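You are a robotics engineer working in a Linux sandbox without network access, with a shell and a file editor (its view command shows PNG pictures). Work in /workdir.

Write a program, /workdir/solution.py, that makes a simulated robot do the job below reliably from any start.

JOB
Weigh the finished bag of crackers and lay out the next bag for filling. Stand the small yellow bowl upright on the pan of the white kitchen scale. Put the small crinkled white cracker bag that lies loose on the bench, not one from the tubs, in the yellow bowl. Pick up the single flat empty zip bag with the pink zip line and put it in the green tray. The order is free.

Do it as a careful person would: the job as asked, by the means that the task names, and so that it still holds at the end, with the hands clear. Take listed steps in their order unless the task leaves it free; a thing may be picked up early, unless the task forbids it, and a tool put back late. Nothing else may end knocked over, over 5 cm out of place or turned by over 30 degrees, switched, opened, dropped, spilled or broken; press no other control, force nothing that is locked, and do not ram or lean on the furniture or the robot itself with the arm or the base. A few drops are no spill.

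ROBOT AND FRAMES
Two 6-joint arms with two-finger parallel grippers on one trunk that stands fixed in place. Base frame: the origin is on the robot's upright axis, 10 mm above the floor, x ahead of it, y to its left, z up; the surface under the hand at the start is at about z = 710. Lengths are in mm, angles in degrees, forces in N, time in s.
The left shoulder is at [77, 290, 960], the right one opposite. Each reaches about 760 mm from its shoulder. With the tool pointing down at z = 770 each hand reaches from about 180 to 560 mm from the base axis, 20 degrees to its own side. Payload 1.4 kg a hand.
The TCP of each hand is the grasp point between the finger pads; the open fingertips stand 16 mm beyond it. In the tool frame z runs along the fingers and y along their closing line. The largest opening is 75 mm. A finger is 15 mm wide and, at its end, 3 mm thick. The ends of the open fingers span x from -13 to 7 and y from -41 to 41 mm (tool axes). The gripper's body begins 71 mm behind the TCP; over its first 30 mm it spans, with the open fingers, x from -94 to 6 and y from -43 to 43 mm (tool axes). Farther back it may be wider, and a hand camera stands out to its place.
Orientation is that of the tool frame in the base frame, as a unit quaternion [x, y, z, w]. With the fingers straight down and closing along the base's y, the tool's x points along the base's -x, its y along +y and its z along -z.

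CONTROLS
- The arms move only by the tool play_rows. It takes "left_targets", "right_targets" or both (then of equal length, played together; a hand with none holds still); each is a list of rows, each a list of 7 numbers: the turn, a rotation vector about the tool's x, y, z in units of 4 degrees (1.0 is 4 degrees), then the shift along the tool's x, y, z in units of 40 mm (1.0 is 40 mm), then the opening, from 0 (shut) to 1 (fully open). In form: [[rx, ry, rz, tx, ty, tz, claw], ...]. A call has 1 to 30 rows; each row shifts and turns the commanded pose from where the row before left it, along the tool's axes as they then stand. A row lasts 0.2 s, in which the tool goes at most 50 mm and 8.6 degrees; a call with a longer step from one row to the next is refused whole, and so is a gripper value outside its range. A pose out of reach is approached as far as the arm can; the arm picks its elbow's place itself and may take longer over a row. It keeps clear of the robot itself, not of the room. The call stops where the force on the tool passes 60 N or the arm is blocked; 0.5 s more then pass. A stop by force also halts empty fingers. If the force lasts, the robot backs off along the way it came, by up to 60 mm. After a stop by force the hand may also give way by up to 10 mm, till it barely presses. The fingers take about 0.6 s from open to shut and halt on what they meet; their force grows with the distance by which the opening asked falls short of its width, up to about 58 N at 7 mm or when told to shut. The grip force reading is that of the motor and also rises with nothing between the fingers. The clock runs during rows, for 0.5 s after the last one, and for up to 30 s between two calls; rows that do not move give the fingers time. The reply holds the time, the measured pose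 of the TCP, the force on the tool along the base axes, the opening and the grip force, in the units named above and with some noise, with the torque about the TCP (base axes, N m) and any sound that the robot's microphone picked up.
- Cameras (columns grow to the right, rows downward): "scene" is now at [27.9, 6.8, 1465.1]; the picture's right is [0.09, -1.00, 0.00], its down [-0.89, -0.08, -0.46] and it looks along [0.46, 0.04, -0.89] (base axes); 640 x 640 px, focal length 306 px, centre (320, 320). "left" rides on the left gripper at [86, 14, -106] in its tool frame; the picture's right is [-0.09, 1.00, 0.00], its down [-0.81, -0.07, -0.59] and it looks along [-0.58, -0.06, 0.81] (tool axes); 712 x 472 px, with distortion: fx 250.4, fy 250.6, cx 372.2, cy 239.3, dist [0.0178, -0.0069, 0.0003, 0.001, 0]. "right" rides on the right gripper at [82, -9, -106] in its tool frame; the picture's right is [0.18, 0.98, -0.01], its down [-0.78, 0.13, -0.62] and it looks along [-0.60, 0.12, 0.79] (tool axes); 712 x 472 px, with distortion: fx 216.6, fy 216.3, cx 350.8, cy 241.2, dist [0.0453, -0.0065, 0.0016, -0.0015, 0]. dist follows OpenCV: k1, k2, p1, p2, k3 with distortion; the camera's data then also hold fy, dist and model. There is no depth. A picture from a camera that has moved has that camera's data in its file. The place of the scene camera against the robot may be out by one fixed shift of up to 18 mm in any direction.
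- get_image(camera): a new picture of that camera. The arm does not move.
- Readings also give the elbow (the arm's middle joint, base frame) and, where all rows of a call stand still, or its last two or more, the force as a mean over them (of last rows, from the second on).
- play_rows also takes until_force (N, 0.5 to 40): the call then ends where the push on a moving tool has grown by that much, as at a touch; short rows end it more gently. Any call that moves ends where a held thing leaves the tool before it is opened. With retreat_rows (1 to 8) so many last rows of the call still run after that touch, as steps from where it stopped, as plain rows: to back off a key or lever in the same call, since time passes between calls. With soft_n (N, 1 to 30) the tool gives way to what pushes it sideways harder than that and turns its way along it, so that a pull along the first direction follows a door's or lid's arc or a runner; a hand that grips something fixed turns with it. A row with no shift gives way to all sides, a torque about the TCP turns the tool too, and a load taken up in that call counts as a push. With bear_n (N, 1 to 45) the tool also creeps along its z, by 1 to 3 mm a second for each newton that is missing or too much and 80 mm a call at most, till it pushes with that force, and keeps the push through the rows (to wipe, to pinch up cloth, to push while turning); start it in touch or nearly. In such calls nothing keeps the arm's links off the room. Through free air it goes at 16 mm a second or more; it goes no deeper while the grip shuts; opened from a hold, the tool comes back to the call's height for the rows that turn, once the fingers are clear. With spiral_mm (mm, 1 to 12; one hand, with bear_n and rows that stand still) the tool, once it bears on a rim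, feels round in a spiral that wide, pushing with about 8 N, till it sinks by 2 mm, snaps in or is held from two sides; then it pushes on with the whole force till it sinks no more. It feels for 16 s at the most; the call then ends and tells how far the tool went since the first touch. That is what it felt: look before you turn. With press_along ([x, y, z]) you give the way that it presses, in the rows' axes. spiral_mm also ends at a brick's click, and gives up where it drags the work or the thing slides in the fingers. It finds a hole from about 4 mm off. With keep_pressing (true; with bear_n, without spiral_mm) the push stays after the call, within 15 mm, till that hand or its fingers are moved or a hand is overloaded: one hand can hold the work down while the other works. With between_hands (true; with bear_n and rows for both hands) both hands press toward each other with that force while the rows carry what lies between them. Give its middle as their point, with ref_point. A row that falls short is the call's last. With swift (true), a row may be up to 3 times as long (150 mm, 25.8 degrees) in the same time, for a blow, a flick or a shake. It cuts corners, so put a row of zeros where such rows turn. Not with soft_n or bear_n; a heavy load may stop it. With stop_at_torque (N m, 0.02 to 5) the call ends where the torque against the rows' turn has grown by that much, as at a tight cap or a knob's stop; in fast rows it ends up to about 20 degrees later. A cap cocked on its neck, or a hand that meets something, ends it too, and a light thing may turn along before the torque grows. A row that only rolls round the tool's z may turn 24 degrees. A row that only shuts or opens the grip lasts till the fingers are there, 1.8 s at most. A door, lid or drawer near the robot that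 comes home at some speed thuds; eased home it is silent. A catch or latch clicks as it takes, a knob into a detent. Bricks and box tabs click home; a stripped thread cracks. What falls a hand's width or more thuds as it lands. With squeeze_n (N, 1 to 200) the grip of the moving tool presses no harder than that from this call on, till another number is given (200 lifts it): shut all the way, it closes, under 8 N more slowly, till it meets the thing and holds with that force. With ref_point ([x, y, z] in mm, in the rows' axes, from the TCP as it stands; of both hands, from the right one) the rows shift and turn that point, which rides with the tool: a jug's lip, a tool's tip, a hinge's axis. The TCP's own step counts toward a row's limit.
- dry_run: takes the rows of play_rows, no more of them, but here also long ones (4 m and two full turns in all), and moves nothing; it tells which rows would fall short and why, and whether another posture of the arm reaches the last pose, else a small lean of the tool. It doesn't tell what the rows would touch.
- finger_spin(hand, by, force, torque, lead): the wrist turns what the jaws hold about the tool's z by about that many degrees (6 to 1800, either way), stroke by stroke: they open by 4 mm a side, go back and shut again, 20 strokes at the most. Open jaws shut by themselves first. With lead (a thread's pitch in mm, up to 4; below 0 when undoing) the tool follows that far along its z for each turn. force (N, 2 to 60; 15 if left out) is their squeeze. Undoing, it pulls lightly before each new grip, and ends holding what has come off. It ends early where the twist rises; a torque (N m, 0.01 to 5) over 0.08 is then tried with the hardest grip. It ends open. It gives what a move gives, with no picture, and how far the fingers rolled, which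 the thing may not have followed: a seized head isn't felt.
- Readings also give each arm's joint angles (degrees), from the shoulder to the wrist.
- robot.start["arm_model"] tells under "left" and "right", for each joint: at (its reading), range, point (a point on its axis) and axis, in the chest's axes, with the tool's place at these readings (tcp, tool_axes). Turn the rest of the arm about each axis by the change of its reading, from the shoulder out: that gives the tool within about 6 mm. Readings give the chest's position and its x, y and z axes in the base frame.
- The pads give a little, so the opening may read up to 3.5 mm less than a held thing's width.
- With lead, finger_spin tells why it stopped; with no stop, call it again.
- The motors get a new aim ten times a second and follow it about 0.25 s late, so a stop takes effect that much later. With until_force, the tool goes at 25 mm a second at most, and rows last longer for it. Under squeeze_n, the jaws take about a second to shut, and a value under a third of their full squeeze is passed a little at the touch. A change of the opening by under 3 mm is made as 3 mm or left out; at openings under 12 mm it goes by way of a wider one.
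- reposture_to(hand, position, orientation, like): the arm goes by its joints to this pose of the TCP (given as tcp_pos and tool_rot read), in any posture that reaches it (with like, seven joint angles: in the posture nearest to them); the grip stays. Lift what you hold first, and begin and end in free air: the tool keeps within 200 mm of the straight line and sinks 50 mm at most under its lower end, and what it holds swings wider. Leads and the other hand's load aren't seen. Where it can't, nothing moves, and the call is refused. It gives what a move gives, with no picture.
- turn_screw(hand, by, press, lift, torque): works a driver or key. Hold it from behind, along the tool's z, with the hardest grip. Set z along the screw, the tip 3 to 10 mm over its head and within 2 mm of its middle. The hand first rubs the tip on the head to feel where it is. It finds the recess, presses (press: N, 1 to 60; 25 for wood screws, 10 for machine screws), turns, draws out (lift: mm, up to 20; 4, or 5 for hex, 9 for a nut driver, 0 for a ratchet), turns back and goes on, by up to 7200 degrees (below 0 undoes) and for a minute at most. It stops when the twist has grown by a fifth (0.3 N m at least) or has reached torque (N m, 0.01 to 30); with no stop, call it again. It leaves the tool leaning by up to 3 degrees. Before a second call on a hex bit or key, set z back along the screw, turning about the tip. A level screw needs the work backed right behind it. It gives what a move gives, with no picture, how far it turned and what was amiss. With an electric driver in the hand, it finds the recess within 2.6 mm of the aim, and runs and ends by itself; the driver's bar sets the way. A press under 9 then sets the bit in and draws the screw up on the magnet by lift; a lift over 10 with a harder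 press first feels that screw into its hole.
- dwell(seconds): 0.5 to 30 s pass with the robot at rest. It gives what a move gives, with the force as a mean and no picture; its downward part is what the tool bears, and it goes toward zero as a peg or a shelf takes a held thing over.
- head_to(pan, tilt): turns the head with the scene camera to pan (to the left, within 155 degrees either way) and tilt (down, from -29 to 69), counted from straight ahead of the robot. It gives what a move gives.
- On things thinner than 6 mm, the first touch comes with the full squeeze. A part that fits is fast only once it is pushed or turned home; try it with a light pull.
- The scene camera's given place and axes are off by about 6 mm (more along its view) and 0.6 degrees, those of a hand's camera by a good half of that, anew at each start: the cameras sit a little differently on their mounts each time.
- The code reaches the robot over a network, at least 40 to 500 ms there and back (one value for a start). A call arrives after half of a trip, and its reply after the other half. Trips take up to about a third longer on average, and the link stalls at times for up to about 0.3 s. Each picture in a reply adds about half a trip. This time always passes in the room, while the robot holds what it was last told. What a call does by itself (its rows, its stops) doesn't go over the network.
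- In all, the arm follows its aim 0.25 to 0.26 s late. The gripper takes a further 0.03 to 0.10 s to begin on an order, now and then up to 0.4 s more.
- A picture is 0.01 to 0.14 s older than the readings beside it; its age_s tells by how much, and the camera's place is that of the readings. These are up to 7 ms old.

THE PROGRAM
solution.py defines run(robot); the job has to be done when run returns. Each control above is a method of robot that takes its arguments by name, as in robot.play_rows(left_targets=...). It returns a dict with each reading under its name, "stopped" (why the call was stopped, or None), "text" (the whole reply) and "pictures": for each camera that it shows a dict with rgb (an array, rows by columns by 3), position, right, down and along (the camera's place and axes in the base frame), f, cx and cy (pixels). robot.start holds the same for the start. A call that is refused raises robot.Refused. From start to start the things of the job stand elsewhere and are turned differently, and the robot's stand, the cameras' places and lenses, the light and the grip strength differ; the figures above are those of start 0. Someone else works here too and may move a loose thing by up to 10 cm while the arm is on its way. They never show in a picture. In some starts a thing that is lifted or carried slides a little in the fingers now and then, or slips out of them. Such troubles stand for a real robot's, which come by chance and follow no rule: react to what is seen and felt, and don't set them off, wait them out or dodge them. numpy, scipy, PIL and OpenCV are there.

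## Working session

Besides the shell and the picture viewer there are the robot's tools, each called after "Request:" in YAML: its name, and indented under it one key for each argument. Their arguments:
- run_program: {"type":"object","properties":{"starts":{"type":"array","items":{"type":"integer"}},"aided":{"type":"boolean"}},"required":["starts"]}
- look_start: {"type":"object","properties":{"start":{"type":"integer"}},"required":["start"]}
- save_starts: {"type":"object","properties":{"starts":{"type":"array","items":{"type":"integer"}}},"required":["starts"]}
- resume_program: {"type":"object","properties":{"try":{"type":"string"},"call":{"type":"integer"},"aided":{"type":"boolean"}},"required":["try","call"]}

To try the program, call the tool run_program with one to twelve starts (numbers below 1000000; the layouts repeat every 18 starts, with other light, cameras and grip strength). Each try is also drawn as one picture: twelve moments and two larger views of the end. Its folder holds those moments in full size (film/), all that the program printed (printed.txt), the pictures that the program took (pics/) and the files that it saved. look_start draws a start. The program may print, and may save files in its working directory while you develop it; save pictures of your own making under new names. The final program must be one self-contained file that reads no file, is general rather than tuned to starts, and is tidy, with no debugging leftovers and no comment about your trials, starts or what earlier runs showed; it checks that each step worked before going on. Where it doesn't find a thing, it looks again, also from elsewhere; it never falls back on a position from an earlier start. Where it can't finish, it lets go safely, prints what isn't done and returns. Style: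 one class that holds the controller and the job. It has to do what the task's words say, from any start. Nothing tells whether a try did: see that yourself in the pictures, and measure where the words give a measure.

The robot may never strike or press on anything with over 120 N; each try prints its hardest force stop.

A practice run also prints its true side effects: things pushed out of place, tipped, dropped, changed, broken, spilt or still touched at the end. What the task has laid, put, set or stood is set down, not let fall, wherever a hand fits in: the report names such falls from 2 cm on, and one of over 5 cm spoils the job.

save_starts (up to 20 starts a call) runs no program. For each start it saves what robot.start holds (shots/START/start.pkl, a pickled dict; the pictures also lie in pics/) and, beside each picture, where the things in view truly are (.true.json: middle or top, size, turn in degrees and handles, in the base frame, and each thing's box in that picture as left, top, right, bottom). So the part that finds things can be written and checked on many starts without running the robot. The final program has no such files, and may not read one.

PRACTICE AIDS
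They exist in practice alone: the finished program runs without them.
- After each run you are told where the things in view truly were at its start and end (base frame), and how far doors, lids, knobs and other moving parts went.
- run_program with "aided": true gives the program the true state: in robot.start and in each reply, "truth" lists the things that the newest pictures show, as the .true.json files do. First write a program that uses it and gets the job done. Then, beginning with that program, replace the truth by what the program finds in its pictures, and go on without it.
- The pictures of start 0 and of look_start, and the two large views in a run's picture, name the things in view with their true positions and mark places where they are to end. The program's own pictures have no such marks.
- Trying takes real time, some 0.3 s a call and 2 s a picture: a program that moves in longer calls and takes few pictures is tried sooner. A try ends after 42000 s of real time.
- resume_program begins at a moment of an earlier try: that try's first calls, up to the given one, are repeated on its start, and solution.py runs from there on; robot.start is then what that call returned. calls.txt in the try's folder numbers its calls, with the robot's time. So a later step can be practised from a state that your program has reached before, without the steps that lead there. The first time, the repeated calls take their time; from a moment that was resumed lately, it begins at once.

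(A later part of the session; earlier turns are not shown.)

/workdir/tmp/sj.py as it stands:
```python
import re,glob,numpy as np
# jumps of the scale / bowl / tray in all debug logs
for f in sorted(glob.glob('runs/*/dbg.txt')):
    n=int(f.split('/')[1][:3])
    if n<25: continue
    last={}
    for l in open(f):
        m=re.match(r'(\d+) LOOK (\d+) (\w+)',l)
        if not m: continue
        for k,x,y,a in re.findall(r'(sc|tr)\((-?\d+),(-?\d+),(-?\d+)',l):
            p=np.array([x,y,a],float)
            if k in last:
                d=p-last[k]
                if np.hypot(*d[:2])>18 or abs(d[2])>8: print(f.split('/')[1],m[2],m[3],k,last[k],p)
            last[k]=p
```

Request:
run_program:
  starts: [7021,7026,7027,7028,7029,7030,7031,7032,7033,7034,7035,7036]

```text
start 7021: the program ran to its end; ended at 199 s after 115 calls; force stops 0; side effects: none; picture: runs/054_start7021/film.png
truly, at the start (base frame, mm): small yellow bowl middle [333.0, 134.0, 745.0], turned -81.0 degrees; kitchen scale pan top [484.0, 245.0, 739.0], turned 38.0 degrees; fresh cracker bag middle [426.0, -34.0, 731.0], turned 12.0 degrees; weighing bowl top [333.0, 134.0, 725.0], turned -81.0 degrees; empty zip bag middle [471.0, -140.0, 722.0], its own corners [[431.0, -180.0, 722.0], [491.0, -193.0, 722.0], [510.0, -103.0, 722.0], [450.0, -90.0, 722.0]], 100% lying open; green tray top [583.0, -327.0, 725.0], turned -49.0 degrees; mixed cracker bag middle [576.0, 110.0, 887.0], turned -125.0 degrees; mixed cracker bag middle [561.0, 35.0, 874.0], turned -89.0 degrees; kitchen scale middle [495.0, 231.0, 730.0], turned 38.0 degrees; mixed cracker bag middle [574.0, 93.0, 822.0], turned -132.0 degrees; mixed cracker bag middle [597.0, 50.0, 919.0], turned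 106.0 degrees; mixed cracker bag middle [620.0, 72.0, 910.0], turned -139.0 degrees; mixed cracker bag middle [622.0, 113.0, 861.0], turned -127.0 degrees; mixed cracker bag middle [639.0, 140.0, 910.0], turned -158.0 degrees; mixed cracker bag middle [628.0, 142.0, 853.0], turned -171.0 degrees; mixed cracker bag middle [595.0, -21.0, 902.0], turned 12.0 degrees
truly, at the end (base frame, mm): small yellow bowl middle [489.0, 246.0, 763.0], turned -36.0 degrees; kitchen scale pan top [484.0, 245.0, 739.0], turned 38.0 degrees; fresh cracker bag middle [488.0, 249.0, 757.0]; weighing bowl top [489.0, 246.0, 743.0], turned -36.0 degrees; empty zip bag middle [581.0, -329.0, 729.0], its own corners [[535.0, -343.0, 729.0], [583.0, -380.0, 733.0], [624.0, -308.0, 727.0], [569.0, -287.0, 726.0]], 86% lying open; green tray top [583.0, -327.0, 725.0], turned -49.0 degrees; kitchen scale middle [495.0, 231.0, 730.0], turned 38.0 degrees; hanging edge of the table cloth middle [435.0, -287.0, 664.0], its own corners [[289.0, -125.0, 502.0], [588.0, -462.0, 676.0], [589.0, -462.0, 702.0], [280.0, -113.0, 702.0]], 37% lying open; green tray middle [583.0, -327.0, 744.0], turned -49.0 degrees
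truly, parts that move: kitchen scale tare button slides from 0 (shut) to 2 (open) mm: -0 at the start, -0 to -0 on the way, -0 at the end
END time 199.0 calls 115

start 7026: the program ran to its end; ended at 218 s after 126 calls; force stops 0; side effects: none; picture: runs/054_start7026/film.png
truly, at the start (base frame, mm): small yellow bowl middle [278.0, 51.0, 737.0], turned -119.0 degrees; kitchen scale pan top [460.0, 280.0, 731.0], turned 38.0 degrees; fresh cracker bag middle [375.0, -69.0, 723.0], turned 18.0 degrees; weighing bowl top [278.0, 51.0, 717.0], turned -119.0 degrees; empty zip bag middle [497.0, -134.0, 713.0], its own corners [[462.0, -179.0, 714.0], [524.0, -184.0, 714.0], [531.0, -92.0, 713.0], [469.0, -88.0, 713.0]], 100% lying open; mixed cracker bag middle [574.0, 127.0, 878.0], turned -119.0 degrees; mixed cracker bag middle [566.0, 51.0, 866.0], turned -82.0 degrees; mixed cracker bag middle [601.0, 70.0, 910.0], turned 112.0 degrees; mixed cracker bag middle [573.0, 110.0, 813.0], turned -126.0 degrees; mixed cracker bag middle [622.0, 95.0, 901.0], turned -133.0 degrees; mixed cracker bag middle [607.0, -1.0, 893.0], turned 18.0 degrees; mixed cracker bag middle [575.0, 38.0, 815.0], turned -66.0 degrees; mixed cracker bag middle [633.0, 164.0, 901.0], turned -152.0 degrees; mixed cracker bag middle [632.0, 61.0, 861.0], turned -154.0 degrees; mixed cracker bag middle [632.0, 92.0, 882.0], turned 110.0 degrees; kitchen scale middle [471.0, 265.0, 722.0], turned 38.0 degrees
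truly, at the end (base frame, mm): small yellow bowl middle [458.0, 280.0, 755.0], turned -74.0 degrees; kitchen scale pan top [460.0, 280.0, 731.0], turned 38.0 degrees; fresh cracker bag middle [456.0, 279.0, 748.0]; weighing bowl top [458.0, 280.0, 735.0], turned -74.0 degrees; empty zip bag middle [591.0, -270.0, 719.0], its own corners [[555.0, -303.0, 725.0], [612.0, -314.0, 724.0], [628.0, -243.0, 717.0], [570.0, -229.0, 718.0]], 86% lying open; green tray top [679.0, -330.0, 717.0], turned 148.0 degrees; kitchen scale middle [471.0, 265.0, 722.0], turned 38.0 degrees; hanging edge of the table cloth middle [475.0, -283.0, 655.0], its own corners [[313.0, -137.0, 493.0], [647.0, -441.0, 667.0], [648.0, -440.0, 693.0], [303.0, -126.0, 693.0]], 37% lying open
truly, parts that move: kitchen scale tare button slides from 0 (shut) to 2 (open) mm: -0 at the start, -0 to -0 on the way, -0 at the end
END time 217.3 calls 126

start 7027: the program ran to its end; ended at 219 s after 133 calls; force stops 0; side effects: none; picture: runs/054_start7027/film.png
truly, at the start (base frame, mm): small yellow bowl middle [379.0, 104.0, 742.0], turned -88.0 degrees; kitchen scale pan top [551.0, 192.0, 736.0], turned 28.0 degrees; fresh cracker bag middle [500.0, -50.0, 728.0], turned 65.0 degrees; weighing bowl top [379.0, 104.0, 722.0], turned -88.0 degrees; empty zip bag middle [531.0, -181.0, 719.0], its own corners [[489.0, -220.0, 719.0], [549.0, -235.0, 719.0], [572.0, -146.0, 719.0], [512.0, -131.0, 719.0]], 100% lying open; green tray top [635.0, -374.0, 722.0], turned -51.0 degrees; kitchen scale middle [560.0, 176.0, 727.0], turned 28.0 degrees; mixed cracker bag middle [647.0, 63.0, 884.0], turned -127.0 degrees; mixed cracker bag middle [629.0, -10.0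, 871.0], turned -91.0 degrees; mixed cracker bag middle [661.0, -68.0, 899.0], turned 9.0 degrees; mixed cracker bag middle [645.0, 46.0, 819.0], turned -134.0 degrees; hanging edge of the table cloth middle [488.0, -327.0, 661.0], its own corners [[349.0, -158.0, 499.0], [633.0, -509.0, 673.0], [634.0, -508.0, 699.0], [342.0, -145.0, 699.0]], 37% lying open; mixed cracker bag middle [666.0, 3.0, 916.0], turned 103.0 degrees; mixed cracker bag middle [668.0, -87.0, 859.0], turned 147.0 degrees; mixed cracker bag middle [635.0, -24.0, 821.0], turned -75.0 degrees; mixed cracker bag middle [690.0, 24.0, 907.0], turned -141.0 degrees
truly, at the end (base frame, mm): small yellow bowl middle [558.0, 188.0, 760.0], turned -108.0 degrees; kitchen scale pan top [551.0, 192.0, 736.0], turned 28.0 degrees; fresh cracker bag middle [561.0, 190.0, 754.0]; weighing bowl top [558.0, 188.0, 740.0], turned -108.0 degrees; empty zip bag middle [600.0, -341.0, 726.0], its own corners [[560.0, -358.0, 723.0], [606.0, -389.0, 737.0], [643.0, -314.0, 723.0], [584.0, -295.0, 725.0]], 88% lying open; green tray top [635.0, -374.0, 722.0], turned -51.0 degrees; hanging edge of the table cloth middle [488.0, -327.0, 661.0], its own corners [[349.0, -158.0, 499.0], [633.0, -509.0, 673.0], [634.0, -508.0, 699.0], [342.0, -145.0, 699.0]], 37% lying open
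truly, parts that move: kitchen scale tare button slides from 0 (shut) to 2 (open) mm: -0 at the start, -0 to -0 on the way, -0 at the end
END time 219.2 calls 133

start 7028: the program ran to its end; ended at 229 s after 133 calls; force stops 0; side effects: none; picture: runs/054_start7028/film.png
truly, at the start (base frame, mm): small yellow bowl middle [308.0, 131.0, 743.0], turned 148.0 degrees; kitchen scale pan top [548.0, 262.0, 737.0], turned 48.0 degrees; fresh cracker bag middle [388.0, -46.0, 729.0], turned 118.0 degrees; weighing bowl top [308.0, 131.0, 723.0], turned 148.0 degrees; empty zip bag middle [528.0, -129.0, 720.0], its own corners [[487.0, -168.0, 720.0], [547.0, -182.0, 720.0], [568.0, -93.0, 719.0], [508.0, -78.0, 719.0]], 100% lying open; green tray top [635.0, -319.0, 723.0], turned -50.0 degrees; mixed cracker bag middle [623.0, 44.0, 872.0], turned -90.0 degrees; mixed cracker bag middle [641.0, 118.0, 885.0], turned -127.0 degrees; hanging edge of the table cloth middle [487.0, -275.0, 661.0], its own corners [[346.0, -108.0, 500.0], [636.0, -454.0, 673.0], [636.0, -454.0, 699.0], [338.0, -96.0, 699.0]], 37% lying open; mixed cracker bag middle [638.0, 101.0, 820.0], turned -133.0 degrees; mixed cracker bag middle [656.0, -13.0, 899.0], turned 10.0 degrees; kitchen scale middle [562.0, 250.0, 728.0], turned 48.0 degrees; mixed cracker bag middle [660.0, 57.0, 917.0], turned 104.0 degrees; mixed cracker bag middle [664.0, -32.0, 859.0], turned 148.0 degrees; mixed cracker bag middle [684.0, 79.0, 907.0], turned -140.0 degrees; mixed cracker bag middle [642.0, 60.0, 753.0], turned 10.0 degrees
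truly, at the end (base frame, mm): small yellow bowl middle [552.0, 262.0, 761.0], turned 180.0 degrees; kitchen scale pan top [548.0, 262.0, 737.0], turned 48.0 degrees; fresh cracker bag middle [551.0, 252.0, 756.0]; weighing bowl top [552.0, 262.0, 741.0], turned 180.0 degrees; empty zip bag middle [602.0, -282.0, 728.0], its own corners [[566.0, -313.0, 725.0], [623.0, -326.0, 723.0], [640.0, -252.0, 725.0], [581.0, -240.0, 731.0]], 87% lying open; green tray top [635.0, -319.0, 723.0], turned -50.0 degrees; kitchen scale middle [562.0, 250.0, 728.0], turned 48.0 degrees
END time 228.6 calls 133

start 7029: the program ran to its end; ended at 217 s after 120 calls; force stops 0; side effects: none; picture: runs/054_start7029/film.png
truly, at the start (base frame, mm): small yellow bowl middle [311.0, 49.0, 741.0], turned 39.0 degrees; kitchen scale pan top [541.0, 233.0, 735.0], turned 34.0 degrees; fresh cracker bag middle [414.0, -70.0, 727.0], turned 169.0 degrees; weighing bowl top [311.0, 49.0, 721.0], turned 39.0 degrees; empty zip bag middle [522.0, -141.0, 718.0], its own corners [[482.0, -182.0, 718.0], [543.0, -194.0, 718.0], [561.0, -103.0, 718.0], [500.0, -91.0, 718.0]], 100% lying open; green tray top [661.0, -330.0, 721.0], turned -36.0 degrees; mixed cracker bag middle [612.0, 35.0, 870.0], turned -89.0 degrees; mixed cracker bag middle [628.0, 110.0, 883.0], turned -125.0 degrees; mixed cracker bag middle [648.0, 50.0, 915.0], turned 105.0 degrees; mixed cracker bag middle [626.0, 93.0, 818.0], turned -132.0 degrees; kitchen scale middle [551.0, 219.0, 726.0], turned 34.0 degrees; mixed cracker bag middle [646.0, -21.0, 897.0], turned 12.0 degrees; mixed cracker bag middle [672.0, 72.0, 905.0], turned -139.0 degrees; mixed cracker bag middle [678.0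, 38.0, 866.0], turned -161.0 degrees; mixed cracker bag middle [654.0, -40.0, 858.0], turned 149.0 degrees; mixed cracker bag middle [630.0, 52.0, 751.0], turned 12.0 degrees
truly, at the end (base frame, mm): small yellow bowl middle [544.0, 231.0, 759.0], turned 85.0 degrees; kitchen scale pan top [541.0, 233.0, 735.0], turned 34.0 degrees; fresh cracker bag middle [545.0, 230.0, 753.0]; weighing bowl top [544.0, 231.0, 739.0], turned 85.0 degrees; empty zip bag middle [570.0, -285.0, 724.0], its own corners [[523.0, -299.0, 725.0], [571.0, -338.0, 723.0], [613.0, -259.0, 722.0], [554.0, -242.0, 724.0]], 91% lying open; green tray top [661.0, -330.0, 721.0], turned -36.0 degrees; hanging edge of the table cloth middle [483.0, -286.0, 660.0], its own corners [[338.0, -123.0, 498.0], [636.0, -462.0, 672.0], [636.0, -462.0, 697.0], [330.0, -110.0, 697.0]], 37% lying open
truly, parts that move: kitchen scale tare button slides from 0 (shut) to 2 (open) mm: -0 at the start, -0 to -0 on the way, -0 at the end
END time 216.4 calls 120

start 7030: the program ran to its end; ended at 188 s after 115 calls; force stops 0; side effects: none; picture: runs/054_start7030/film.png
truly, at the start (base frame, mm): small yellow bowl middle [295.0, 88.0, 747.0], turned -117.0 degrees; kitchen scale pan top [491.0, 217.0, 741.0], turned 28.0 degrees; fresh cracker bag middle [356.0, -87.0, 733.0], turned 53.0 degrees; weighing bowl top [295.0, 88.0, 727.0], turned -117.0 degrees; empty zip bag middle [475.0, -150.0, 723.0], its own corners [[436.0, -191.0, 724.0], [497.0, -203.0, 724.0], [514.0, -112.0, 723.0], [453.0, -101.0, 723.0]], 100% lying open; green tray top [620.0, -367.0, 727.0], turned 142.0 degrees; mixed cracker bag middle [579.0, 102.0, 888.0], turned -125.0 degrees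; mixed cracker bag middle [564.0, 27.0, 876.0], turned -88.0 degrees; mixed cracker bag middle [600.0, 42.0, 920.0], turned 106.0 degrees; mixed cracker bag middle [576.0, 84.0, 823.0], turned -131.0 degrees; mixed cracker bag middle [570.0, 13.0, 825.0], turned -72.0 degrees; kitchen scale middle [499.0, 201.0, 732.0], turned 28.0 degrees; mixed cracker bag middle [623.0, 64.0, 911.0], turned -139.0 degrees; mixed cracker bag middle [598.0, -29.0, 903.0], turned 12.0 degrees; mixed cracker bag middle [630.0, 30.0, 871.0], turned -160.0 degrees; mixed cracker bag middle [641.0, 132.0, 911.0], turned -158.0 degrees
truly, at the end (base frame, mm): small yellow bowl middle [491.0, 218.0, 765.0], turned -66.0 degrees; kitchen scale pan top [491.0, 217.0, 741.0], turned 28.0 degrees; fresh cracker bag middle [489.0, 219.0, 758.0]; weighing bowl top [491.0, 218.0, 745.0], turned -66.0 degrees; empty zip bag middle [577.0, -334.0, 731.0], its own corners [[543.0, -367.0, 730.0], [604.0, -373.0, 732.0], [606.0, -301.0, 728.0], [550.0, -301.0, 741.0]], 77% lying open; green tray top [620.0, -367.0, 727.0], turned 142.0 degrees; hanging edge of the table cloth middle [438.0, -296.0, 665.0], its own corners [[292.0, -134.0, 503.0], [593.0, -471.0, 677.0], [593.0, -470.0, 703.0], [283.0, -122.0, 703.0]], 37% lying open; kitchen scale middle [499.0, 201.0, 732.0], turned 28.0 degrees; green tray middle [620.0, -367.0, 745.0], turned 142.0 degrees
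truly, parts that move: kitchen scale tare button slides from 0 (shut) to 2 (open) mm: -0 at the start, -0 to -0 on the way, -0 at the end
END time 188.0 calls 115

start 7031: the program ran to its end; ended at 225 s after 129 calls; force stops 0; side effects: none; picture: runs/054_start7031/film.png
truly, at the start (base frame, mm): small yellow bowl middle [313.0, 162.0, 742.0], turned 155.0 degrees; kitchen scale pan top [472.0, 290.0, 737.0], turned 56.0 degrees; fresh cracker bag middle [432.0, -1.0, 728.0], turned 55.0 degrees; weighing bowl top [313.0, 162.0, 723.0], turned 155.0 degrees; empty zip bag middle [521.0, -95.0, 719.0], its own corners [[486.0, -140.0, 719.0], [548.0, -145.0, 719.0], [556.0, -54.0, 719.0], [494.0, -49.0, 719.0]], 100% lying open; green tray top [655.0, -267.0, 723.0], turned -42.0 degrees; mixed cracker bag middle [595.0, 166.0, 884.0], turned -118.0 degrees; mixed cracker bag middle [589.0, 90.0, 871.0], turned -82.0 degrees; mixed cracker bag middle [623.0, 109.0, 916.0], turned 113.0 degrees; mixed cracker bag middle [630.0, 38.0, 899.0], turned 19.0 degrees; hanging edge of the table cloth middle [503.0, -246.0, 661.0], its own corners [[338.0, -103.0, 499.0], [677.0, -401.0, 673.0], [677.0, -400.0, 699.0], [328.0, -91.0, 699.0]], 37% lying open; mixed cracker bag middle [643.0, 134.0, 907.0], turned -132.0 degrees; mixed cracker bag middle [595.0, 148.0, 819.0], turned -125.0 degrees; mixed cracker bag middle [641.0, 20.0, 859.0], turned 156.0 degrees; kitchen scale middle [487.0, 280.0, 728.0], turned 56.0 degrees; mixed cracker bag middle [640.0, 174.0, 858.0], turned -120.0 degrees
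truly, at the end (base frame, mm): small yellow bowl middle [471.0, 293.0, 760.0], turned -157.0 degrees; kitchen scale pan top [472.0, 290.0, 737.0], turned 56.0 degrees; fresh cracker bag middle [469.0, 293.0, 754.0]; weighing bowl top [471.0, 293.0, 741.0], turned -157.0 degrees; empty zip bag middle [583.0, -202.0, 725.0], its own corners [[554.0, -242.0, 729.0], [612.0, -241.0, 729.0], [615.0, -168.0, 723.0], [553.0, -164.0, 724.0]], 88% lying open; green tray top [655.0, -267.0, 723.0], turned -42.0 degrees; kitchen scale middle [487.0, 280.0, 728.0], turned 56.0 degrees; kitchen scale tare button middle [589.0, 278.0, 738.0], slid to -0.0 (shut 0.0, open 2.0)
truly, parts that move: kitchen scale tare button slides from 0 (shut) to 2 (open) mm: -0 at the start, -0 to -0 on the way, -0 at the end
END time 225.2 calls 129

start 7032: the program ran to its end; ended at 326 s after 151 calls; force stops 0; side effects: none; picture: runs/054_start7032/film.png
truly, at the start (base frame, mm): small yellow bowl middle [314.0, 118.0, 749.0], turned 149.0 degrees; kitchen scale pan top [450.0, 267.0, 743.0], turned 58.0 degrees; fresh cracker bag middle [380.0, -84.0, 735.0], turned -77.0 degrees; weighing bowl top [314.0, 118.0, 729.0], turned 149.0 degrees; empty zip bag middle [491.0, -121.0, 725.0], its own corners [[456.0, -166.0, 725.0], [517.0, -172.0, 725.0], [526.0, -80.0, 725.0], [464.0, -74.0, 725.0]], 100% lying open; green tray top [599.0, -245.0, 729.0], turned 127.0 degrees; mixed cracker bag middle [570.0, 139.0, 890.0], turned -119.0 degrees; mixed cracker bag middle [562.0, 63.0, 878.0], turned -83.0 degrees; hanging edge of the table cloth middle [469.0, -270.0, 667.0], its own corners [[307.0, -123.0, 505.0], [639.0, -429.0, 679.0], [640.0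, -429.0, 705.0], [298.0, -112.0, 705.0]], 37% lying open; mixed cracker bag middle [602.0, 11.0, 905.0], turned 18.0 degrees; mixed cracker bag middle [596.0, 82.0, 922.0], turned 112.0 degrees; mixed cracker bag middle [612.0, -7.0, 865.0], turned 155.0 degrees; mixed cracker bag middle [569.0, 122.0, 825.0], turned -126.0 degrees; mixed cracker bag middle [617.0, 106.0, 913.0], turned -133.0 degrees; kitchen scale middle [465.0, 258.0, 734.0], turned 58.0 degrees; green tray middle [599.0, -245.0, 748.0], turned 127.0 degrees
truly, at the end (base frame, mm): small yellow bowl middle [450.0, 269.0, 767.0], turned -171.0 degrees; kitchen scale pan top [450.0, 267.0, 743.0], turned 58.0 degrees; fresh cracker bag middle [456.0, 270.0, 762.0]; weighing bowl top [450.0, 269.0, 747.0], turned -171.0 degrees; empty zip bag middle [565.0, -199.0, 735.0], its own corners [[541.0, -230.0, 732.0], [593.0, -232.0, 735.0], [585.0, -161.0, 729.0], [530.0, -180.0, 729.0]], 67% lying open; green tray top [599.0, -245.0, 729.0], turned 127.0 degrees; kitchen scale middle [465.0, 258.0, 734.0], turned 58.0 degrees; kitchen scale tare button middle [567.0, 259.0, 744.0], slid to -0.0 (shut 0.0, open 2.0); hanging edge of the table cloth middle [469.0, -270.0, 667.0], its own corners [[307.0, -123.0, 505.0], [639.0, -429.0, 679.0], [640.0, -429.0, 705.0], [298.0, -112.0, 705.0]], 37% lying open
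truly, parts that move: kitchen scale tare button slides from 0 (shut) to 2 (open) mm: -0 at the start, -0 to -0 on the way, -0 at the end
Stopped a step: the right hand stopped: stopped in row 2 (right hand): the held thing left the tool; the commanded pose is now the measured one
END time 325.2 calls 151

start 7033: the program ran to its end; ended at 216 s after 125 calls; force stops 0; side effects: none; picture: runs/054_start7033/film.png
truly, at the start (base frame, mm): small yellow bowl middle [256.0, 91.0, 753.0], turned 147.0 degrees; kitchen scale pan top [443.0, 313.0, 747.0], turned 42.0 degrees; fresh cracker bag middle [333.0, -51.0, 739.0], turned -179.0 degrees; weighing bowl top [256.0, 91.0, 733.0], turned 147.0 degrees; empty zip bag middle [463.0, -92.0, 730.0], its own corners [[427.0, -136.0, 730.0], [488.0, -143.0, 730.0], [499.0, -52.0, 729.0], [438.0, -44.0, 729.0]], 100% lying open; green tray top [596.0, -278.0, 733.0], turned -43.0 degrees; mixed cracker bag middle [541.0, 90.0, 882.0], turned -85.0 degrees; mixed cracker bag middle [551.0, 166.0, 895.0], turned -121.0 degrees; mixed cracker bag middle [576.0, 107.0, 926.0], turned 110.0 degrees; mixed cracker bag middle [578.0, 37.0, 909.0], turned 16.0 degrees; mixed cracker bag middle [597.0, 131.0, 917.0], turned -135.0 degrees; mixed cracker bag middle [550.0, 148.0, 830.0], turned -128.0 degrees; mixed cracker bag middle [588.0, 18.0, 869.0], turned 153.0 degrees; hanging edge of the table cloth middle [435.0, -240.0, 671.0], its own corners [[279.0, -87.0, 509.0], [600.0, -405.0, 683.0], [600.0, -404.0, 709.0], [270.0, -75.0, 709.0]], 37% lying open; mixed cracker bag middle [619.0, 80.0, 916.0], turned -41.0 degrees; mixed cracker bag middle [608.0, 129.0, 898.0], turned 108.0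 degrees
truly, at the end (base frame, mm): small yellow bowl middle [444.0, 310.0, 771.0], turned -170.0 degrees; kitchen scale pan top [443.0, 313.0, 747.0], turned 42.0 degrees; fresh cracker bag middle [442.0, 312.0, 764.0]; weighing bowl top [444.0, 310.0, 751.0], turned -170.0 degrees; empty zip bag middle [587.0, -270.0, 736.0], its own corners [[562.0, -312.0, 733.0], [623.0, -306.0, 734.0], [607.0, -227.0, 734.0], [551.0, -244.0, 734.0]], 88% lying open; green tray top [596.0, -278.0, 733.0], turned -43.0 degrees; kitchen scale middle [455.0, 300.0, 738.0], turned 42.0 degrees; kitchen scale tare button middle [553.0, 272.0, 748.0], slid to -0.0 (shut 0.0, open 2.0); mixed cracker bag middle [551.0, 166.0, 895.0], turned -121.0 degrees; hanging edge of the table cloth middle [435.0, -240.0, 671.0], its own corners [[279.0, -87.0, 509.0], [600.0, -405.0, 683.0], [600.0, -404.0, 709.0], [270.0, -75.0, 709.0]], 37% lying open; mixed cracker bag middle [612.0, 200.0, 917.0], turned -155.0 degrees; green tray middle [596.0, -278.0, 751.0], turned -43.0 degrees; mixed cracker bag middle [601.0, 201.0, 860.0], turned -168.0 degrees
truly, parts that move: kitchen scale tare button slides from 0 (shut) to 2 (open) mm: -0 at the start, -0 to -0 on the way, -0 at the end
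END time 215.8 calls 125

start 7034: the program ran to its end; ended at 220 s after 110 calls; force stops 0; side effects: none; picture: runs/054_start7034/film.png
truly, at the start (base frame, mm): small yellow bowl middle [285.0, 122.0, 749.0], turned 92.0 degrees; kitchen scale pan top [476.0, 223.0, 743.0], turned 42.0 degrees; fresh cracker bag middle [412.0, -30.0, 735.0], turned -79.0 degrees; weighing bowl top [285.0, 122.0, 729.0], turned 92.0 degrees; empty zip bag middle [449.0, -155.0, 726.0], its own corners [[411.0, -197.0, 726.0], [472.0, -207.0, 726.0], [487.0, -116.0, 725.0], [426.0, -106.0, 725.0]], 100% lying open; green tray top [618.0, -393.0, 729.0], turned -33.0 degrees; mixed cracker bag middle [570.0, -32.0, 905.0], turned 13.0 degrees; mixed cracker bag middle [535.0, 24.0, 878.0], turned -87.0 degrees; mixed cracker bag middle [579.0, -51.0, 865.0], turned 151.0 degrees; mixed cracker bag middle [549.0, 99.0, 891.0], turned -124.0 degrees; mixed cracker bag middle [571.0, 39.0, 923.0], turned 107.0 degrees; mixed cracker bag middle [613.0, 10.0, 912.0], turned -44.0 degrees; mixed cracker bag middle [559.0, -21.0, 774.0], turned -50.0 degrees; mixed cracker bag middle [601.0, 28.0, 873.0], turned -159.0 degrees; mixed cracker bag middle [603.0, -9.0, 839.0], turned 35.0 degrees; mixed cracker bag middle [547.0, 81.0, 826.0], turned -131.0 degrees
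truly, at the end (base frame, mm): small yellow bowl middle [481.0, 219.0, 767.0], turned 115.0 degrees; kitchen scale pan top [476.0, 223.0, 743.0], turned 42.0 degrees; fresh cracker bag middle [481.0, 215.0, 761.0]; weighing bowl top [481.0, 219.0, 747.0], turned 115.0 degrees; empty zip bag middle [577.0, -368.0, 733.0], its own corners [[537.0, -392.0, 738.0], [590.0, -414.0, 737.0], [617.0, -346.0, 729.0], [561.0, -325.0, 735.0]], 82% lying open; green tray top [618.0, -393.0, 729.0], turned -33.0 degrees; hanging edge of the table cloth middle [415.0, -301.0, 667.0], its own corners [[266.0, -142.0, 506.0], [572.0, -473.0, 679.0], [572.0, -473.0, 705.0], [257.0, -130.0, 705.0]], 37% lying open; kitchen scale middle [488.0, 209.0, 734.0], turned 42.0 degrees; green tray middle [618.0, -393.0, 747.0], turned -33.0 degrees
truly, parts that move: kitchen scale tare button slides from 0 (shut) to 2 (open) mm: -0 at the start, -0 to -0 on the way, -0 at the end
END time 218.9 calls 110

start 7035: the program ran to its end; ended at 243 s after 134 calls; force stops 0; side effects: none; picture: runs/054_start7035/film.png
truly, at the start (base frame, mm): small yellow bowl middle [260.0, 149.0, 744.0], turned -38.0 degrees; kitchen scale pan top [482.0, 215.0, 738.0], turned 42.0 degrees; fresh cracker bag middle [329.0, -102.0, 730.0], turned 176.0 degrees; weighing bowl top [260.0, 149.0, 724.0], turned -38.0 degrees; empty zip bag middle [445.0, -149.0, 721.0], its own corners [[403.0, -187.0, 721.0], [463.0, -203.0, 721.0], [486.0, -114.0, 721.0], [426.0, -98.0, 721.0]], 100% lying open; green tray top [549.0, -341.0, 724.0], turned -51.0 degrees; mixed cracker bag middle [575.0, -35.0, 900.0], turned 9.0 degrees; mixed cracker bag middle [543.0, 22.0, 873.0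], turned -91.0 degrees; mixed cracker bag middle [561.0, 96.0, 886.0], turned -127.0 degrees; mixed cracker bag middle [582.0, -55.0, 861.0], turned 147.0 degrees; mixed cracker bag middle [580.0, 35.0, 918.0], turned 103.0 degrees; mixed cracker bag middle [558.0, 79.0, 821.0], turned -134.0 degrees; mixed cracker bag middle [604.0, 57.0, 909.0], turned -141.0 degrees; mixed cracker bag middle [620.0, 4.0, 907.0], turned -47.0 degrees; hanging edge of the table cloth middle [403.0, -295.0, 663.0], its own corners [[264.0, -126.0, 501.0], [549.0, -476.0, 675.0], [549.0, -476.0, 701.0], [256.0, -113.0, 701.0]], 37% lying open; mixed cracker bag middle [649.0, -74.0, 905.0], turned 9.0 degrees
truly, at the end (base frame, mm): small yellow bowl middle [483.0, 219.0, 762.0], turned 23.0 degrees; kitchen scale pan top [482.0, 215.0, 738.0], turned 42.0 degrees; fresh cracker bag middle [483.0, 215.0, 756.0]; weighing bowl top [483.0, 219.0, 742.0], turned 23.0 degrees; empty zip bag middle [517.0, -301.0, 727.0], its own corners [[476.0, -322.0, 731.0], [525.0, -352.0, 724.0], [559.0, -272.0, 725.0], [499.0, -255.0, 725.0]], 92% lying open; green tray top [549.0, -341.0, 724.0], turned -51.0 degrees; green tray middle [549.0, -341.0, 743.0], turned -51.0 degrees; hanging edge of the table cloth middle [403.0, -295.0, 663.0], its own corners [[264.0, -126.0, 501.0], [549.0, -476.0, 675.0], [549.0, -476.0, 701.0], [256.0, -113.0, 701.0]], 37% lying open; kitchen scale middle [494.0, 201.0, 729.0], turned 42.0 degrees
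truly, parts that move: kitchen scale tare button slides from 0 (shut) to 2 (open) mm: -0 at the start, -0 to -0 on the way, -0 at the end
END time 243.1 calls 134

start 7036: the program ran to its end; ended at 217 s after 120 calls; force stops 0; side effects: none; picture: runs/054_start7036/film.png
truly, at the start (base frame, mm): small yellow bowl middle [297.0, 101.0, 744.0], turned 142.0 degrees; kitchen scale pan top [529.0, 254.0, 738.0], turned 41.0 degrees; fresh cracker bag middle [401.0, -77.0, 730.0], turned 131.0 degrees; weighing bowl top [297.0, 101.0, 724.0], turned 142.0 degrees; empty zip bag middle [520.0, -157.0, 721.0], its own corners [[482.0, -199.0, 721.0], [543.0, -209.0, 721.0], [558.0, -118.0, 721.0], [496.0, -108.0, 721.0]], 100% lying open; green tray top [670.0, -363.0, 724.0], turned -35.0 degrees; mixed cracker bag middle [618.0, 97.0, 886.0], turned -124.0 degrees; mixed cracker bag middle [605.0, 22.0, 873.0], turned -87.0 degrees; kitchen scale middle [541.0, 241.0, 729.0], turned 41.0 degrees; mixed cracker bag middle [617.0, 80.0, 821.0], turned -130.0 degrees; mixed cracker bag middle [641.0, 37.0, 918.0], turned 107.0 degrees; mixed cracker bag middle [612.0, 8.0, 823.0], turned -71.0 degrees; mixed cracker bag middle [663.0, 60.0, 908.0], turned -138.0 degrees; mixed cracker bag middle [665.0, 101.0, 860.0], turned -126.0 degrees; mixed cracker bag middle [640.0, -33.0, 900.0], turned 13.0 degrees; mixed cracker bag middle [670.0, 130.0, 851.0], turned -170.0 degrees
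truly, at the end (base frame, mm): small yellow bowl middle [531.0, 256.0, 762.0], turned -165.0 degrees; kitchen scale pan top [529.0, 254.0, 738.0], turned 41.0 degrees; fresh cracker bag middle [529.0, 256.0, 755.0]; weighing bowl top [531.0, 256.0, 742.0], turned -165.0 degrees; empty zip bag middle [591.0, -305.0, 727.0], its own corners [[561.0, -341.0, 730.0], [621.0, -342.0, 730.0], [622.0, -271.0, 727.0], [560.0, -270.0, 725.0]], 84% lying open; green tray top [670.0, -363.0, 724.0], turned -35.0 degrees; kitchen scale middle [541.0, 241.0, 729.0], turned 41.0 degrees; hanging edge of the table cloth middle [486.0, -303.0, 663.0], its own corners [[336.0, -144.0, 501.0], [643.0, -475.0, 674.0], [644.0, -475.0, 700.0], [328.0, -132.0, 700.0]], 37% lying open
truly, parts that move: kitchen scale tare button slides from 0 (shut) to 2 (open) mm: -0 at the start, -0 to -0 on the way, -0 at the end
END time 217.0 calls 120
```

```bash
cd /workdir && cat tmp/r0.txt tmp/r1.txt | cut -c1-140; sed -n '/PLAN zip/,$p' runs/054_start7032/dbg.txt | cut -c1-150 | sed -E 's/ (bo|tu|sc|cr)\([^)]*\)?//g' | head -60; python3 tmp/sj.py | grep 05[34]_
```

```text
start122 0 scene - [-5.9  0.5  0.3  0.   0.1  0. ] + -
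start124 0 scene - [-4.7 -0.3  0.2 -0.   0.1 -0. ] + -
start2018 0 scene - [-7.5  0.5  0.2 -0.   0.2 -0. ] + -
start121 0 scene - [-5.1  0.5  0.2  0.   0.1  0. ] + -
start123 17 left - [ 1.4 -4.   0.2 -0.9 -0.2 -0.5] + -
start125 10 left bo [-1.   1.8 -1.1 -1.2 -0.4  0.1] + zi -
start2017 0 scene - [-4.2  0.5  0.3  0.   0.1  0. ] + -
start2019 1 left cr [ 3.6  6.5 -4.8  3.8  3.3  0.1] + cr -
start2019 14 left bo [ -5.4 -12.2  18.   -2.2   0.1   0.3] + zi bo cr -
start2019 16 left bo [ -5.5 -12.1  18.3  -2.1   0.1   0.3] + zi bo cr -
start2019 27 left bo [ -5.8 -11.8  17.9  -1.5   0.6   1.1] + bo -
start2019 29 left bo [ -6.7 -14.1  15.2  -1.5   1.2   1.2] + bo -
start2019 43 left bo [ -6.2 -12.1  18.6  -1.1   0.5   1.3] + bo -
start2019 45 left bo [-6.6 -7.7 18.  -1.1 -0.4  1.3] + bo -
start2019 47 left bo [ -6.8 -14.5  15.2  -1.4   1.2   1.2] + bo -
start2019 49 left bo [ -6.3 -12.1  19.   -0.9   0.4   1.3] + bo -
start2021 0 scene - [-6.9 -1.7  0.3 -0.1  0.1 -0. ] + -
PLAN zip bag SLIDE right cost 5.3 off [35.9 24.  16.4] ypr [37. 26. 22.] loc [-48.  26.  22.] {'be': 37, 'tr': 20, 'tu': 57} 2.5s
  mv r [422. -83.  87.] [37. 26. 22.] x1 err [-4.6 -3.3  0.6] [ 0.4  0.7 -0.3] F[-5. -5.  1.] g0.0
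161 LOOK 19 right z725 e[ 0.5 -3.7 -1.3 -2.   1.   0.5] zi(490,-121,85)
  mv r [454. -83.  40.] [37. 26. 22.] x1 err [-0.2  0.7  0.7] [-0.2 -0.   0.4] F[-5. -2.  3.] g0.0
167 LOOK 20 right z725 e[-1.2 -2.4 -0.8 -2.   1.2  0.6] zi(490,-121,85)
  mv r [469. -83.  21.] [37. 26. 22.] x3 err [ 0.9  0.5 -0.5] [ 0.3 -0.3 -0.1] F[-2. -1.  1.] g0.0
  press 3 0.0 [37. 26. 22.] [-34.1  72.   -3. ] z 18.0 [36. 28. 23.] [-2.7, -5.0, 7.5] g 0.0
  mv r [436. -10. 105.] [36. 28. 23.] x2 err [-1.5 -1.4 -1.6] [ 0.3  0.7 -0.2] F[-3. -4. -2.] g0.0
  mv r [ 270. -460.  275.] [-0.  0. -0.] x1 err [-2.6  4.4 -2.3] [ 1.1 -1.  -0.4] F[-5.  4. -4.] g0.0
191 LOOK 21 scene z725 e[-0.5  1.  -6.7 -0.2  0.1  0.4] tr(598,-244,-53)
PLAN zip bag right cost 3.7 off [ 0.  11.8 17.7] ypr [-1. 20. -0.] loc [-90.  20.  -0.] {'be': 56, 'tr': 23, 'tu': 36} 5.4s
  mv r [411. -55.  98.] [-1. 20. -0.] x1 err [-1.7 -3.2  2.4] [0.4 0.2 0.5] F[-5. -5.  1.] g29.9
201 LOOK 22 right z725 e[-3.5 -2.1 -4.5 -2.  -0.9  0.5] zi(452,-56,90)
  mv r [430. -56.  44.] [-0. 20.  0.] x1 err [-1.4  1.7  1.1] [-0.4 -0.5 -0.3] F[-6. -3.  2.] g29.9
205 LOOK 23 right z725 e[-2.6 -1.4 -3.8 -1.8 -0.7  0.7] zi(452,-57,90)
  mv r [440. -56.  23.] [-0. 20.  0.] x1 err [0.2 0.4 0.2] [-0.   0.3  0. ] F[-4. -2.  2.] g29.9
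  press 7 0 [-0. 20.  0.] [ 9.1  4.  -7.9] z 15.1 [ 0. 22. -1.] [-3.4, -1.8, 11.1] g 0.7
  mv r [449. -52.  46.] [ 0. 22. -1.] x2 err [-10.8  -5.9 -24.4] [-1.4  2.6 -0.2] F[ 1. -1. -0.] g0.0
Stopped a step: the right hand stopped: stopped in row 2 (right hand): the held thing left the tool; the commanded pose is now the measured one
227 LOOK 24 right z725 e[-2.  -1.8 -3.6 -1.8 -0.3  0.4]
  fingers 50.0 50.0 0.1
  mv r [439. -58.  67.] [-0. 19.  1.] x1 err [-3.4 -3.  -7.8] [-0.7  0.9 -0.1] F[ 0.  1. -2.] g50.0
  mv r [435. -61. 105.] [-0. 18.  1.] x1 err [0.7 0.6 0. ] [ 0.1 -0.1  0. ] F[-0. -1. -2.] g50.0
  mv r [ 270. -460.  275.] [-0.  0. -0.] x1 err [-1.7  1.3  0.6] [ 0.8 -1.  -0.3] F[-4.  4. -3.] g50.0
240 LOOK 25 scene z725 e[-0.6  0.9 -6.3 -0.2  0.1  0.4] tr(598,-244,-53)
PLAN zip bag right cost 4.7 off [ 0.  11.8 17.7] ypr [10. 20.  0.] loc [-90.  20.  -0.] {'be': 56, 'tr': 23, 'tu': 37} 4.1s
  mv r [411. -59.  98.] [10. 20.  0.] x1 err [-3.8 -3.9  0.2] [-0.   0.6  0.2] F[-4. -4.  2.] g42.2
250 LOOK 26 right z725 e[-1.8 -1.4 -3.3 -1.8 -0.1  0.4] zi(453,-51,100)
  mv r [432. -55.  44.] [10. 20.  0.] x1 err [0.1 2.5 1.5] [ 0.  -0.  -0.2] F[-5. -2.  2.] g42.2
256 LOOK 27 right z725 e[-1.9 -1.  -3.  -1.6  0.6  0.6] zi(449,-51,100)
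  mv r [438. -53.  23.] [10. 20.  0.] x3 err [1.1 0.1 0.2] [-0.  -0.2  0.4] F[ 0. -0.  1.] g42.2
  press 7 0 [10. 20.  0.] [10.8  3.9 -7. ] z 16.0 [10. 22. -0.] [-4.1, -1.7, 10.4] g 2.0
  mv r [450. -49.  46.] [10. 22. -0.] x3 err [-1.8 -0.4  0.4] [-0.   0.5 -0.1] F[ 2.  1. -2.] g1.7
280 LOOK 28 scene z725 e[-0.3  1.  -6.  -0.3  0.1  0.4]
280 LOOK 29 right z725 e[-0.9 -1.5 -3.7 -1.7  0.8  0.5]
  mv r [449. -50. 106.] [10. 22. -0.] x1 err [ 0.8  0.8 -0.9] [ 0.3 -0.3  0. ] F[ 1.  1. -2.] g1.7
  mv r [ 503. -129.  113.] [13. 21. -0.] x2 err [-1.  -0.  -1.3] [-0.2  0.1  0.3] F[0. 1. 1.] g1.7
293 LOOK 30 scene z725 e[-0.   1.1 -5.8 -0.3  0.1  0.4]
293 LOOK 31 right z725 e[-1.2 -1.2 -3.1 -1.1  0.8  1. ]
  mv r [ 557. -208.  113.] [15. 20. -0.] x1 err [ 0.9  0.1 -0.2] [-0.3 -0.  -0.1] F[-5.  1.  0.] g1.7
302 LOOK 32 scene z725 e[ 0.2  1.3 -5.4 -0.3  0.2  0.4] tr(598,-245,-53)
302 LOOK 33 right z725 e[-1.2 -1.2 -3.2 -1.1  0.8  1. ]
  mv r [ 557. -208.   71.] [15. 20. -0.] x2 err [-0.1  0.5 -1.6] [0.  0.2 0. ] F[-0.  1.  2.] g1.7
  mv r [ 557. -208.   29.] [15. 20. -0.] x1 err [0.5 0.6 0.6] [ 0.1 -0.1 -0.1] F[3. 1. 1.] g1.7
  fingers 50.0 49.6 0.0
  mv r [ 556. -207.   74.] [15. 20. -0.] x2 err [ 0.8 -0.5  1. ] [ 0.1  0.2 -0.1] F[-1.  0. -2.] g49.6
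  mv r [ 557. -207.  105.] [15. 20. -0.] x1 err [-0.3 -0.3 -1.3] [-0.   0.1 -0. ] F[-2. -0. -3.] g49.6
  mv r [ 270. -460.  275.] [-0.  0. -0.] x1 err [ 0.5  1.  -1.4] [ 0.5 -0.9  0.4] F[ 0.  3. -4.] g49.6
325 LOOK 34 scene z725 e[ 0.5  1.4 -5.1 -0.3  0.2  0.4] tr(598,-245,-53)
END time 325.2 calls 151
054_start7034 8 right sc [485. 207. -48.] [451. 184. -44.]
054_start7034 9 scene sc [451. 184. -44.] [484. 207. -48.]
```

View /workdir/runs/054_start7032/film.png

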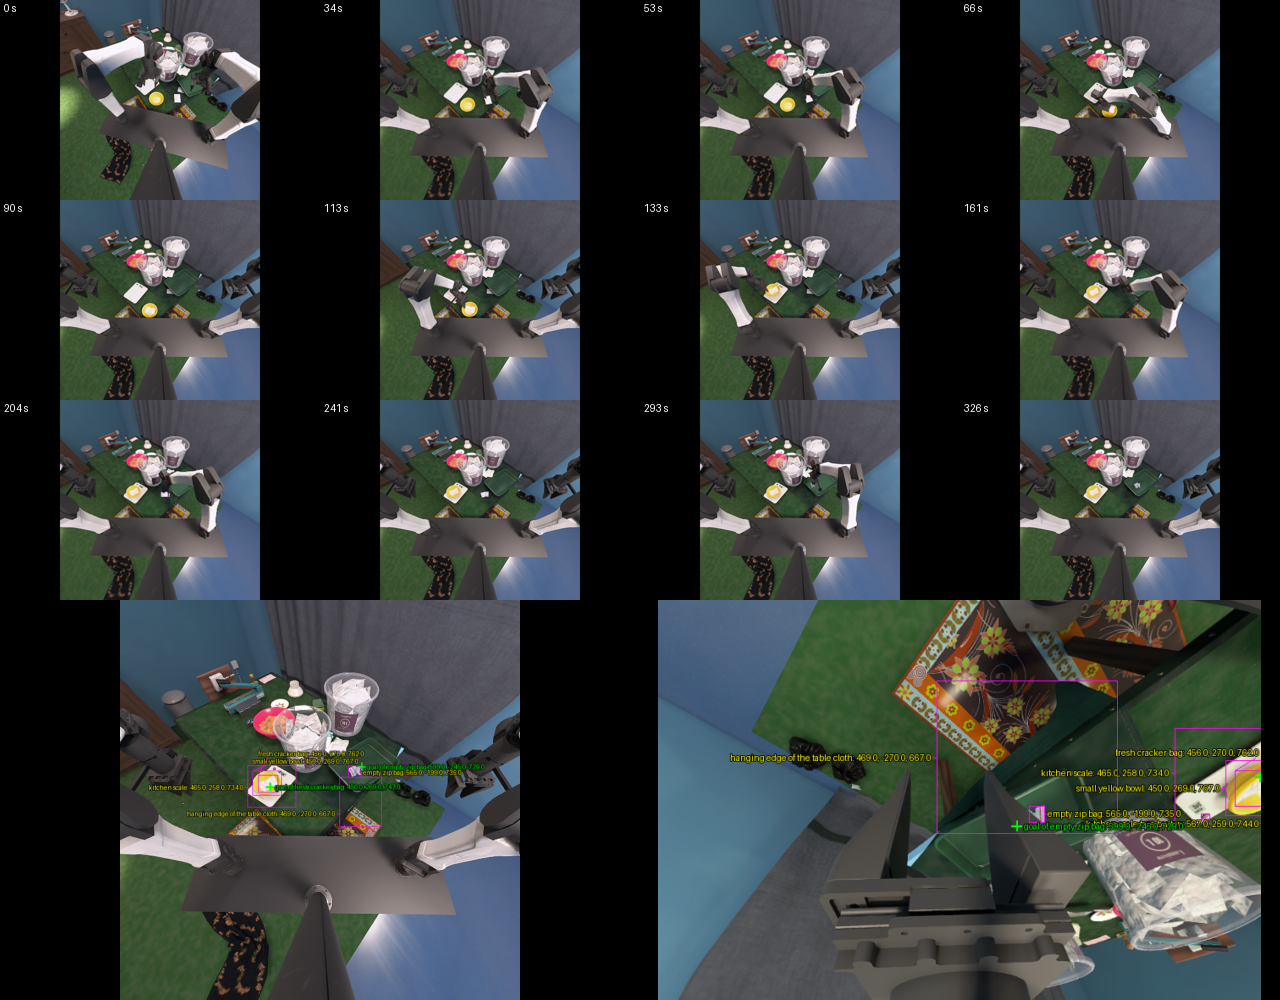

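```bash
cd /workdir && for k in $(seq 57); do pgrep -f tmp/e3.py >/dev/null || break; sleep 10; done; cat tmp/r0.txt tmp/r1.txt | grep -v start2019 | cut -c1-140
```

```text
start122 0 scene - [-5.9  0.5  0.3  0.   0.1  0. ] + -
start124 0 scene - [-4.7 -0.3  0.2 -0.   0.1 -0. ] + -
start2018 0 scene - [-7.5  0.5  0.2 -0.   0.2 -0. ] + -
start7002 26 right - [-1.8  0.   0.7  0.5 -1.2  0.1] + -
start7006 9 right - [ 1.6 -3.3 -2.8 -1.3  0.6 -0.6] + -
start7008 9 left - [ 1.8 -0.2  0.7  0.9 -1.2 -1.7] + -
start7008 20 left - [-2.   1.  -1.2  1.2 -0.7 -1.8] + -
start7008 36 left - [ 1.8  3.1  4.4  1.5  0.8 -1.6] + -
start7016 8 right - [ 0.1  2.8 -0.7  0.2 -1.6  1.2] + -
start7016 17 left - [ 0.6 -1.2 -1.   0.1  1.5  0.1] + -
start7016 26 right - [-0.9 -0.1  0.6 -0.4 -1.   1.5] + -
start121 0 scene - [-5.1  0.5  0.2  0.   0.1  0. ] + -
start123 17 left - [ 1.4 -4.   0.2 -0.9 -0.2 -0.5] + -
start125 10 left bo [-1.   1.8 -1.1 -1.2 -0.4  0.1] + zi -
start2017 0 scene - [-4.2  0.5  0.3  0.   0.1  0. ] + -
start2021 0 scene - [-6.9 -1.7  0.3 -0.1  0.1 -0. ] + -
start7003 8 left - [-0.3 -1.2 -0.2  0.1  1.6  0.2] + -
start7003 17 left - [ 0.2 -4.6  1.8 -1.1  1.1  0.2] + -
start7005 6 left - [ 0.6  2.9 -2.1  1.5  0.7  0.1] + -
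start7005 15 right - [-2.5 -0.5 -1.1 -0.2 -1.8  0.8] + -
start7005 26 left - [-0.3 -3.1  0.5 -0.4  1.7 -0.2] + -
start7011 8 right - [-0.3  0.3 -0.6 -0.7 -0.5  1. ] + -
start7011 30 right - [-0.8 -0.1 -0.7 -0.6  0.3  1.2] + -
start7013 17 left - [-1.4 -4.6  0.7 -0.5  1.1  0.3] + -
start7015 31 right - [ 0.3 -2.8 -2.4 -1.5  1.3  0.1] + -
start7017 11 right - [ 3.4 -1.2 -3.4 -0.8 -0.2  0.2] + -
```

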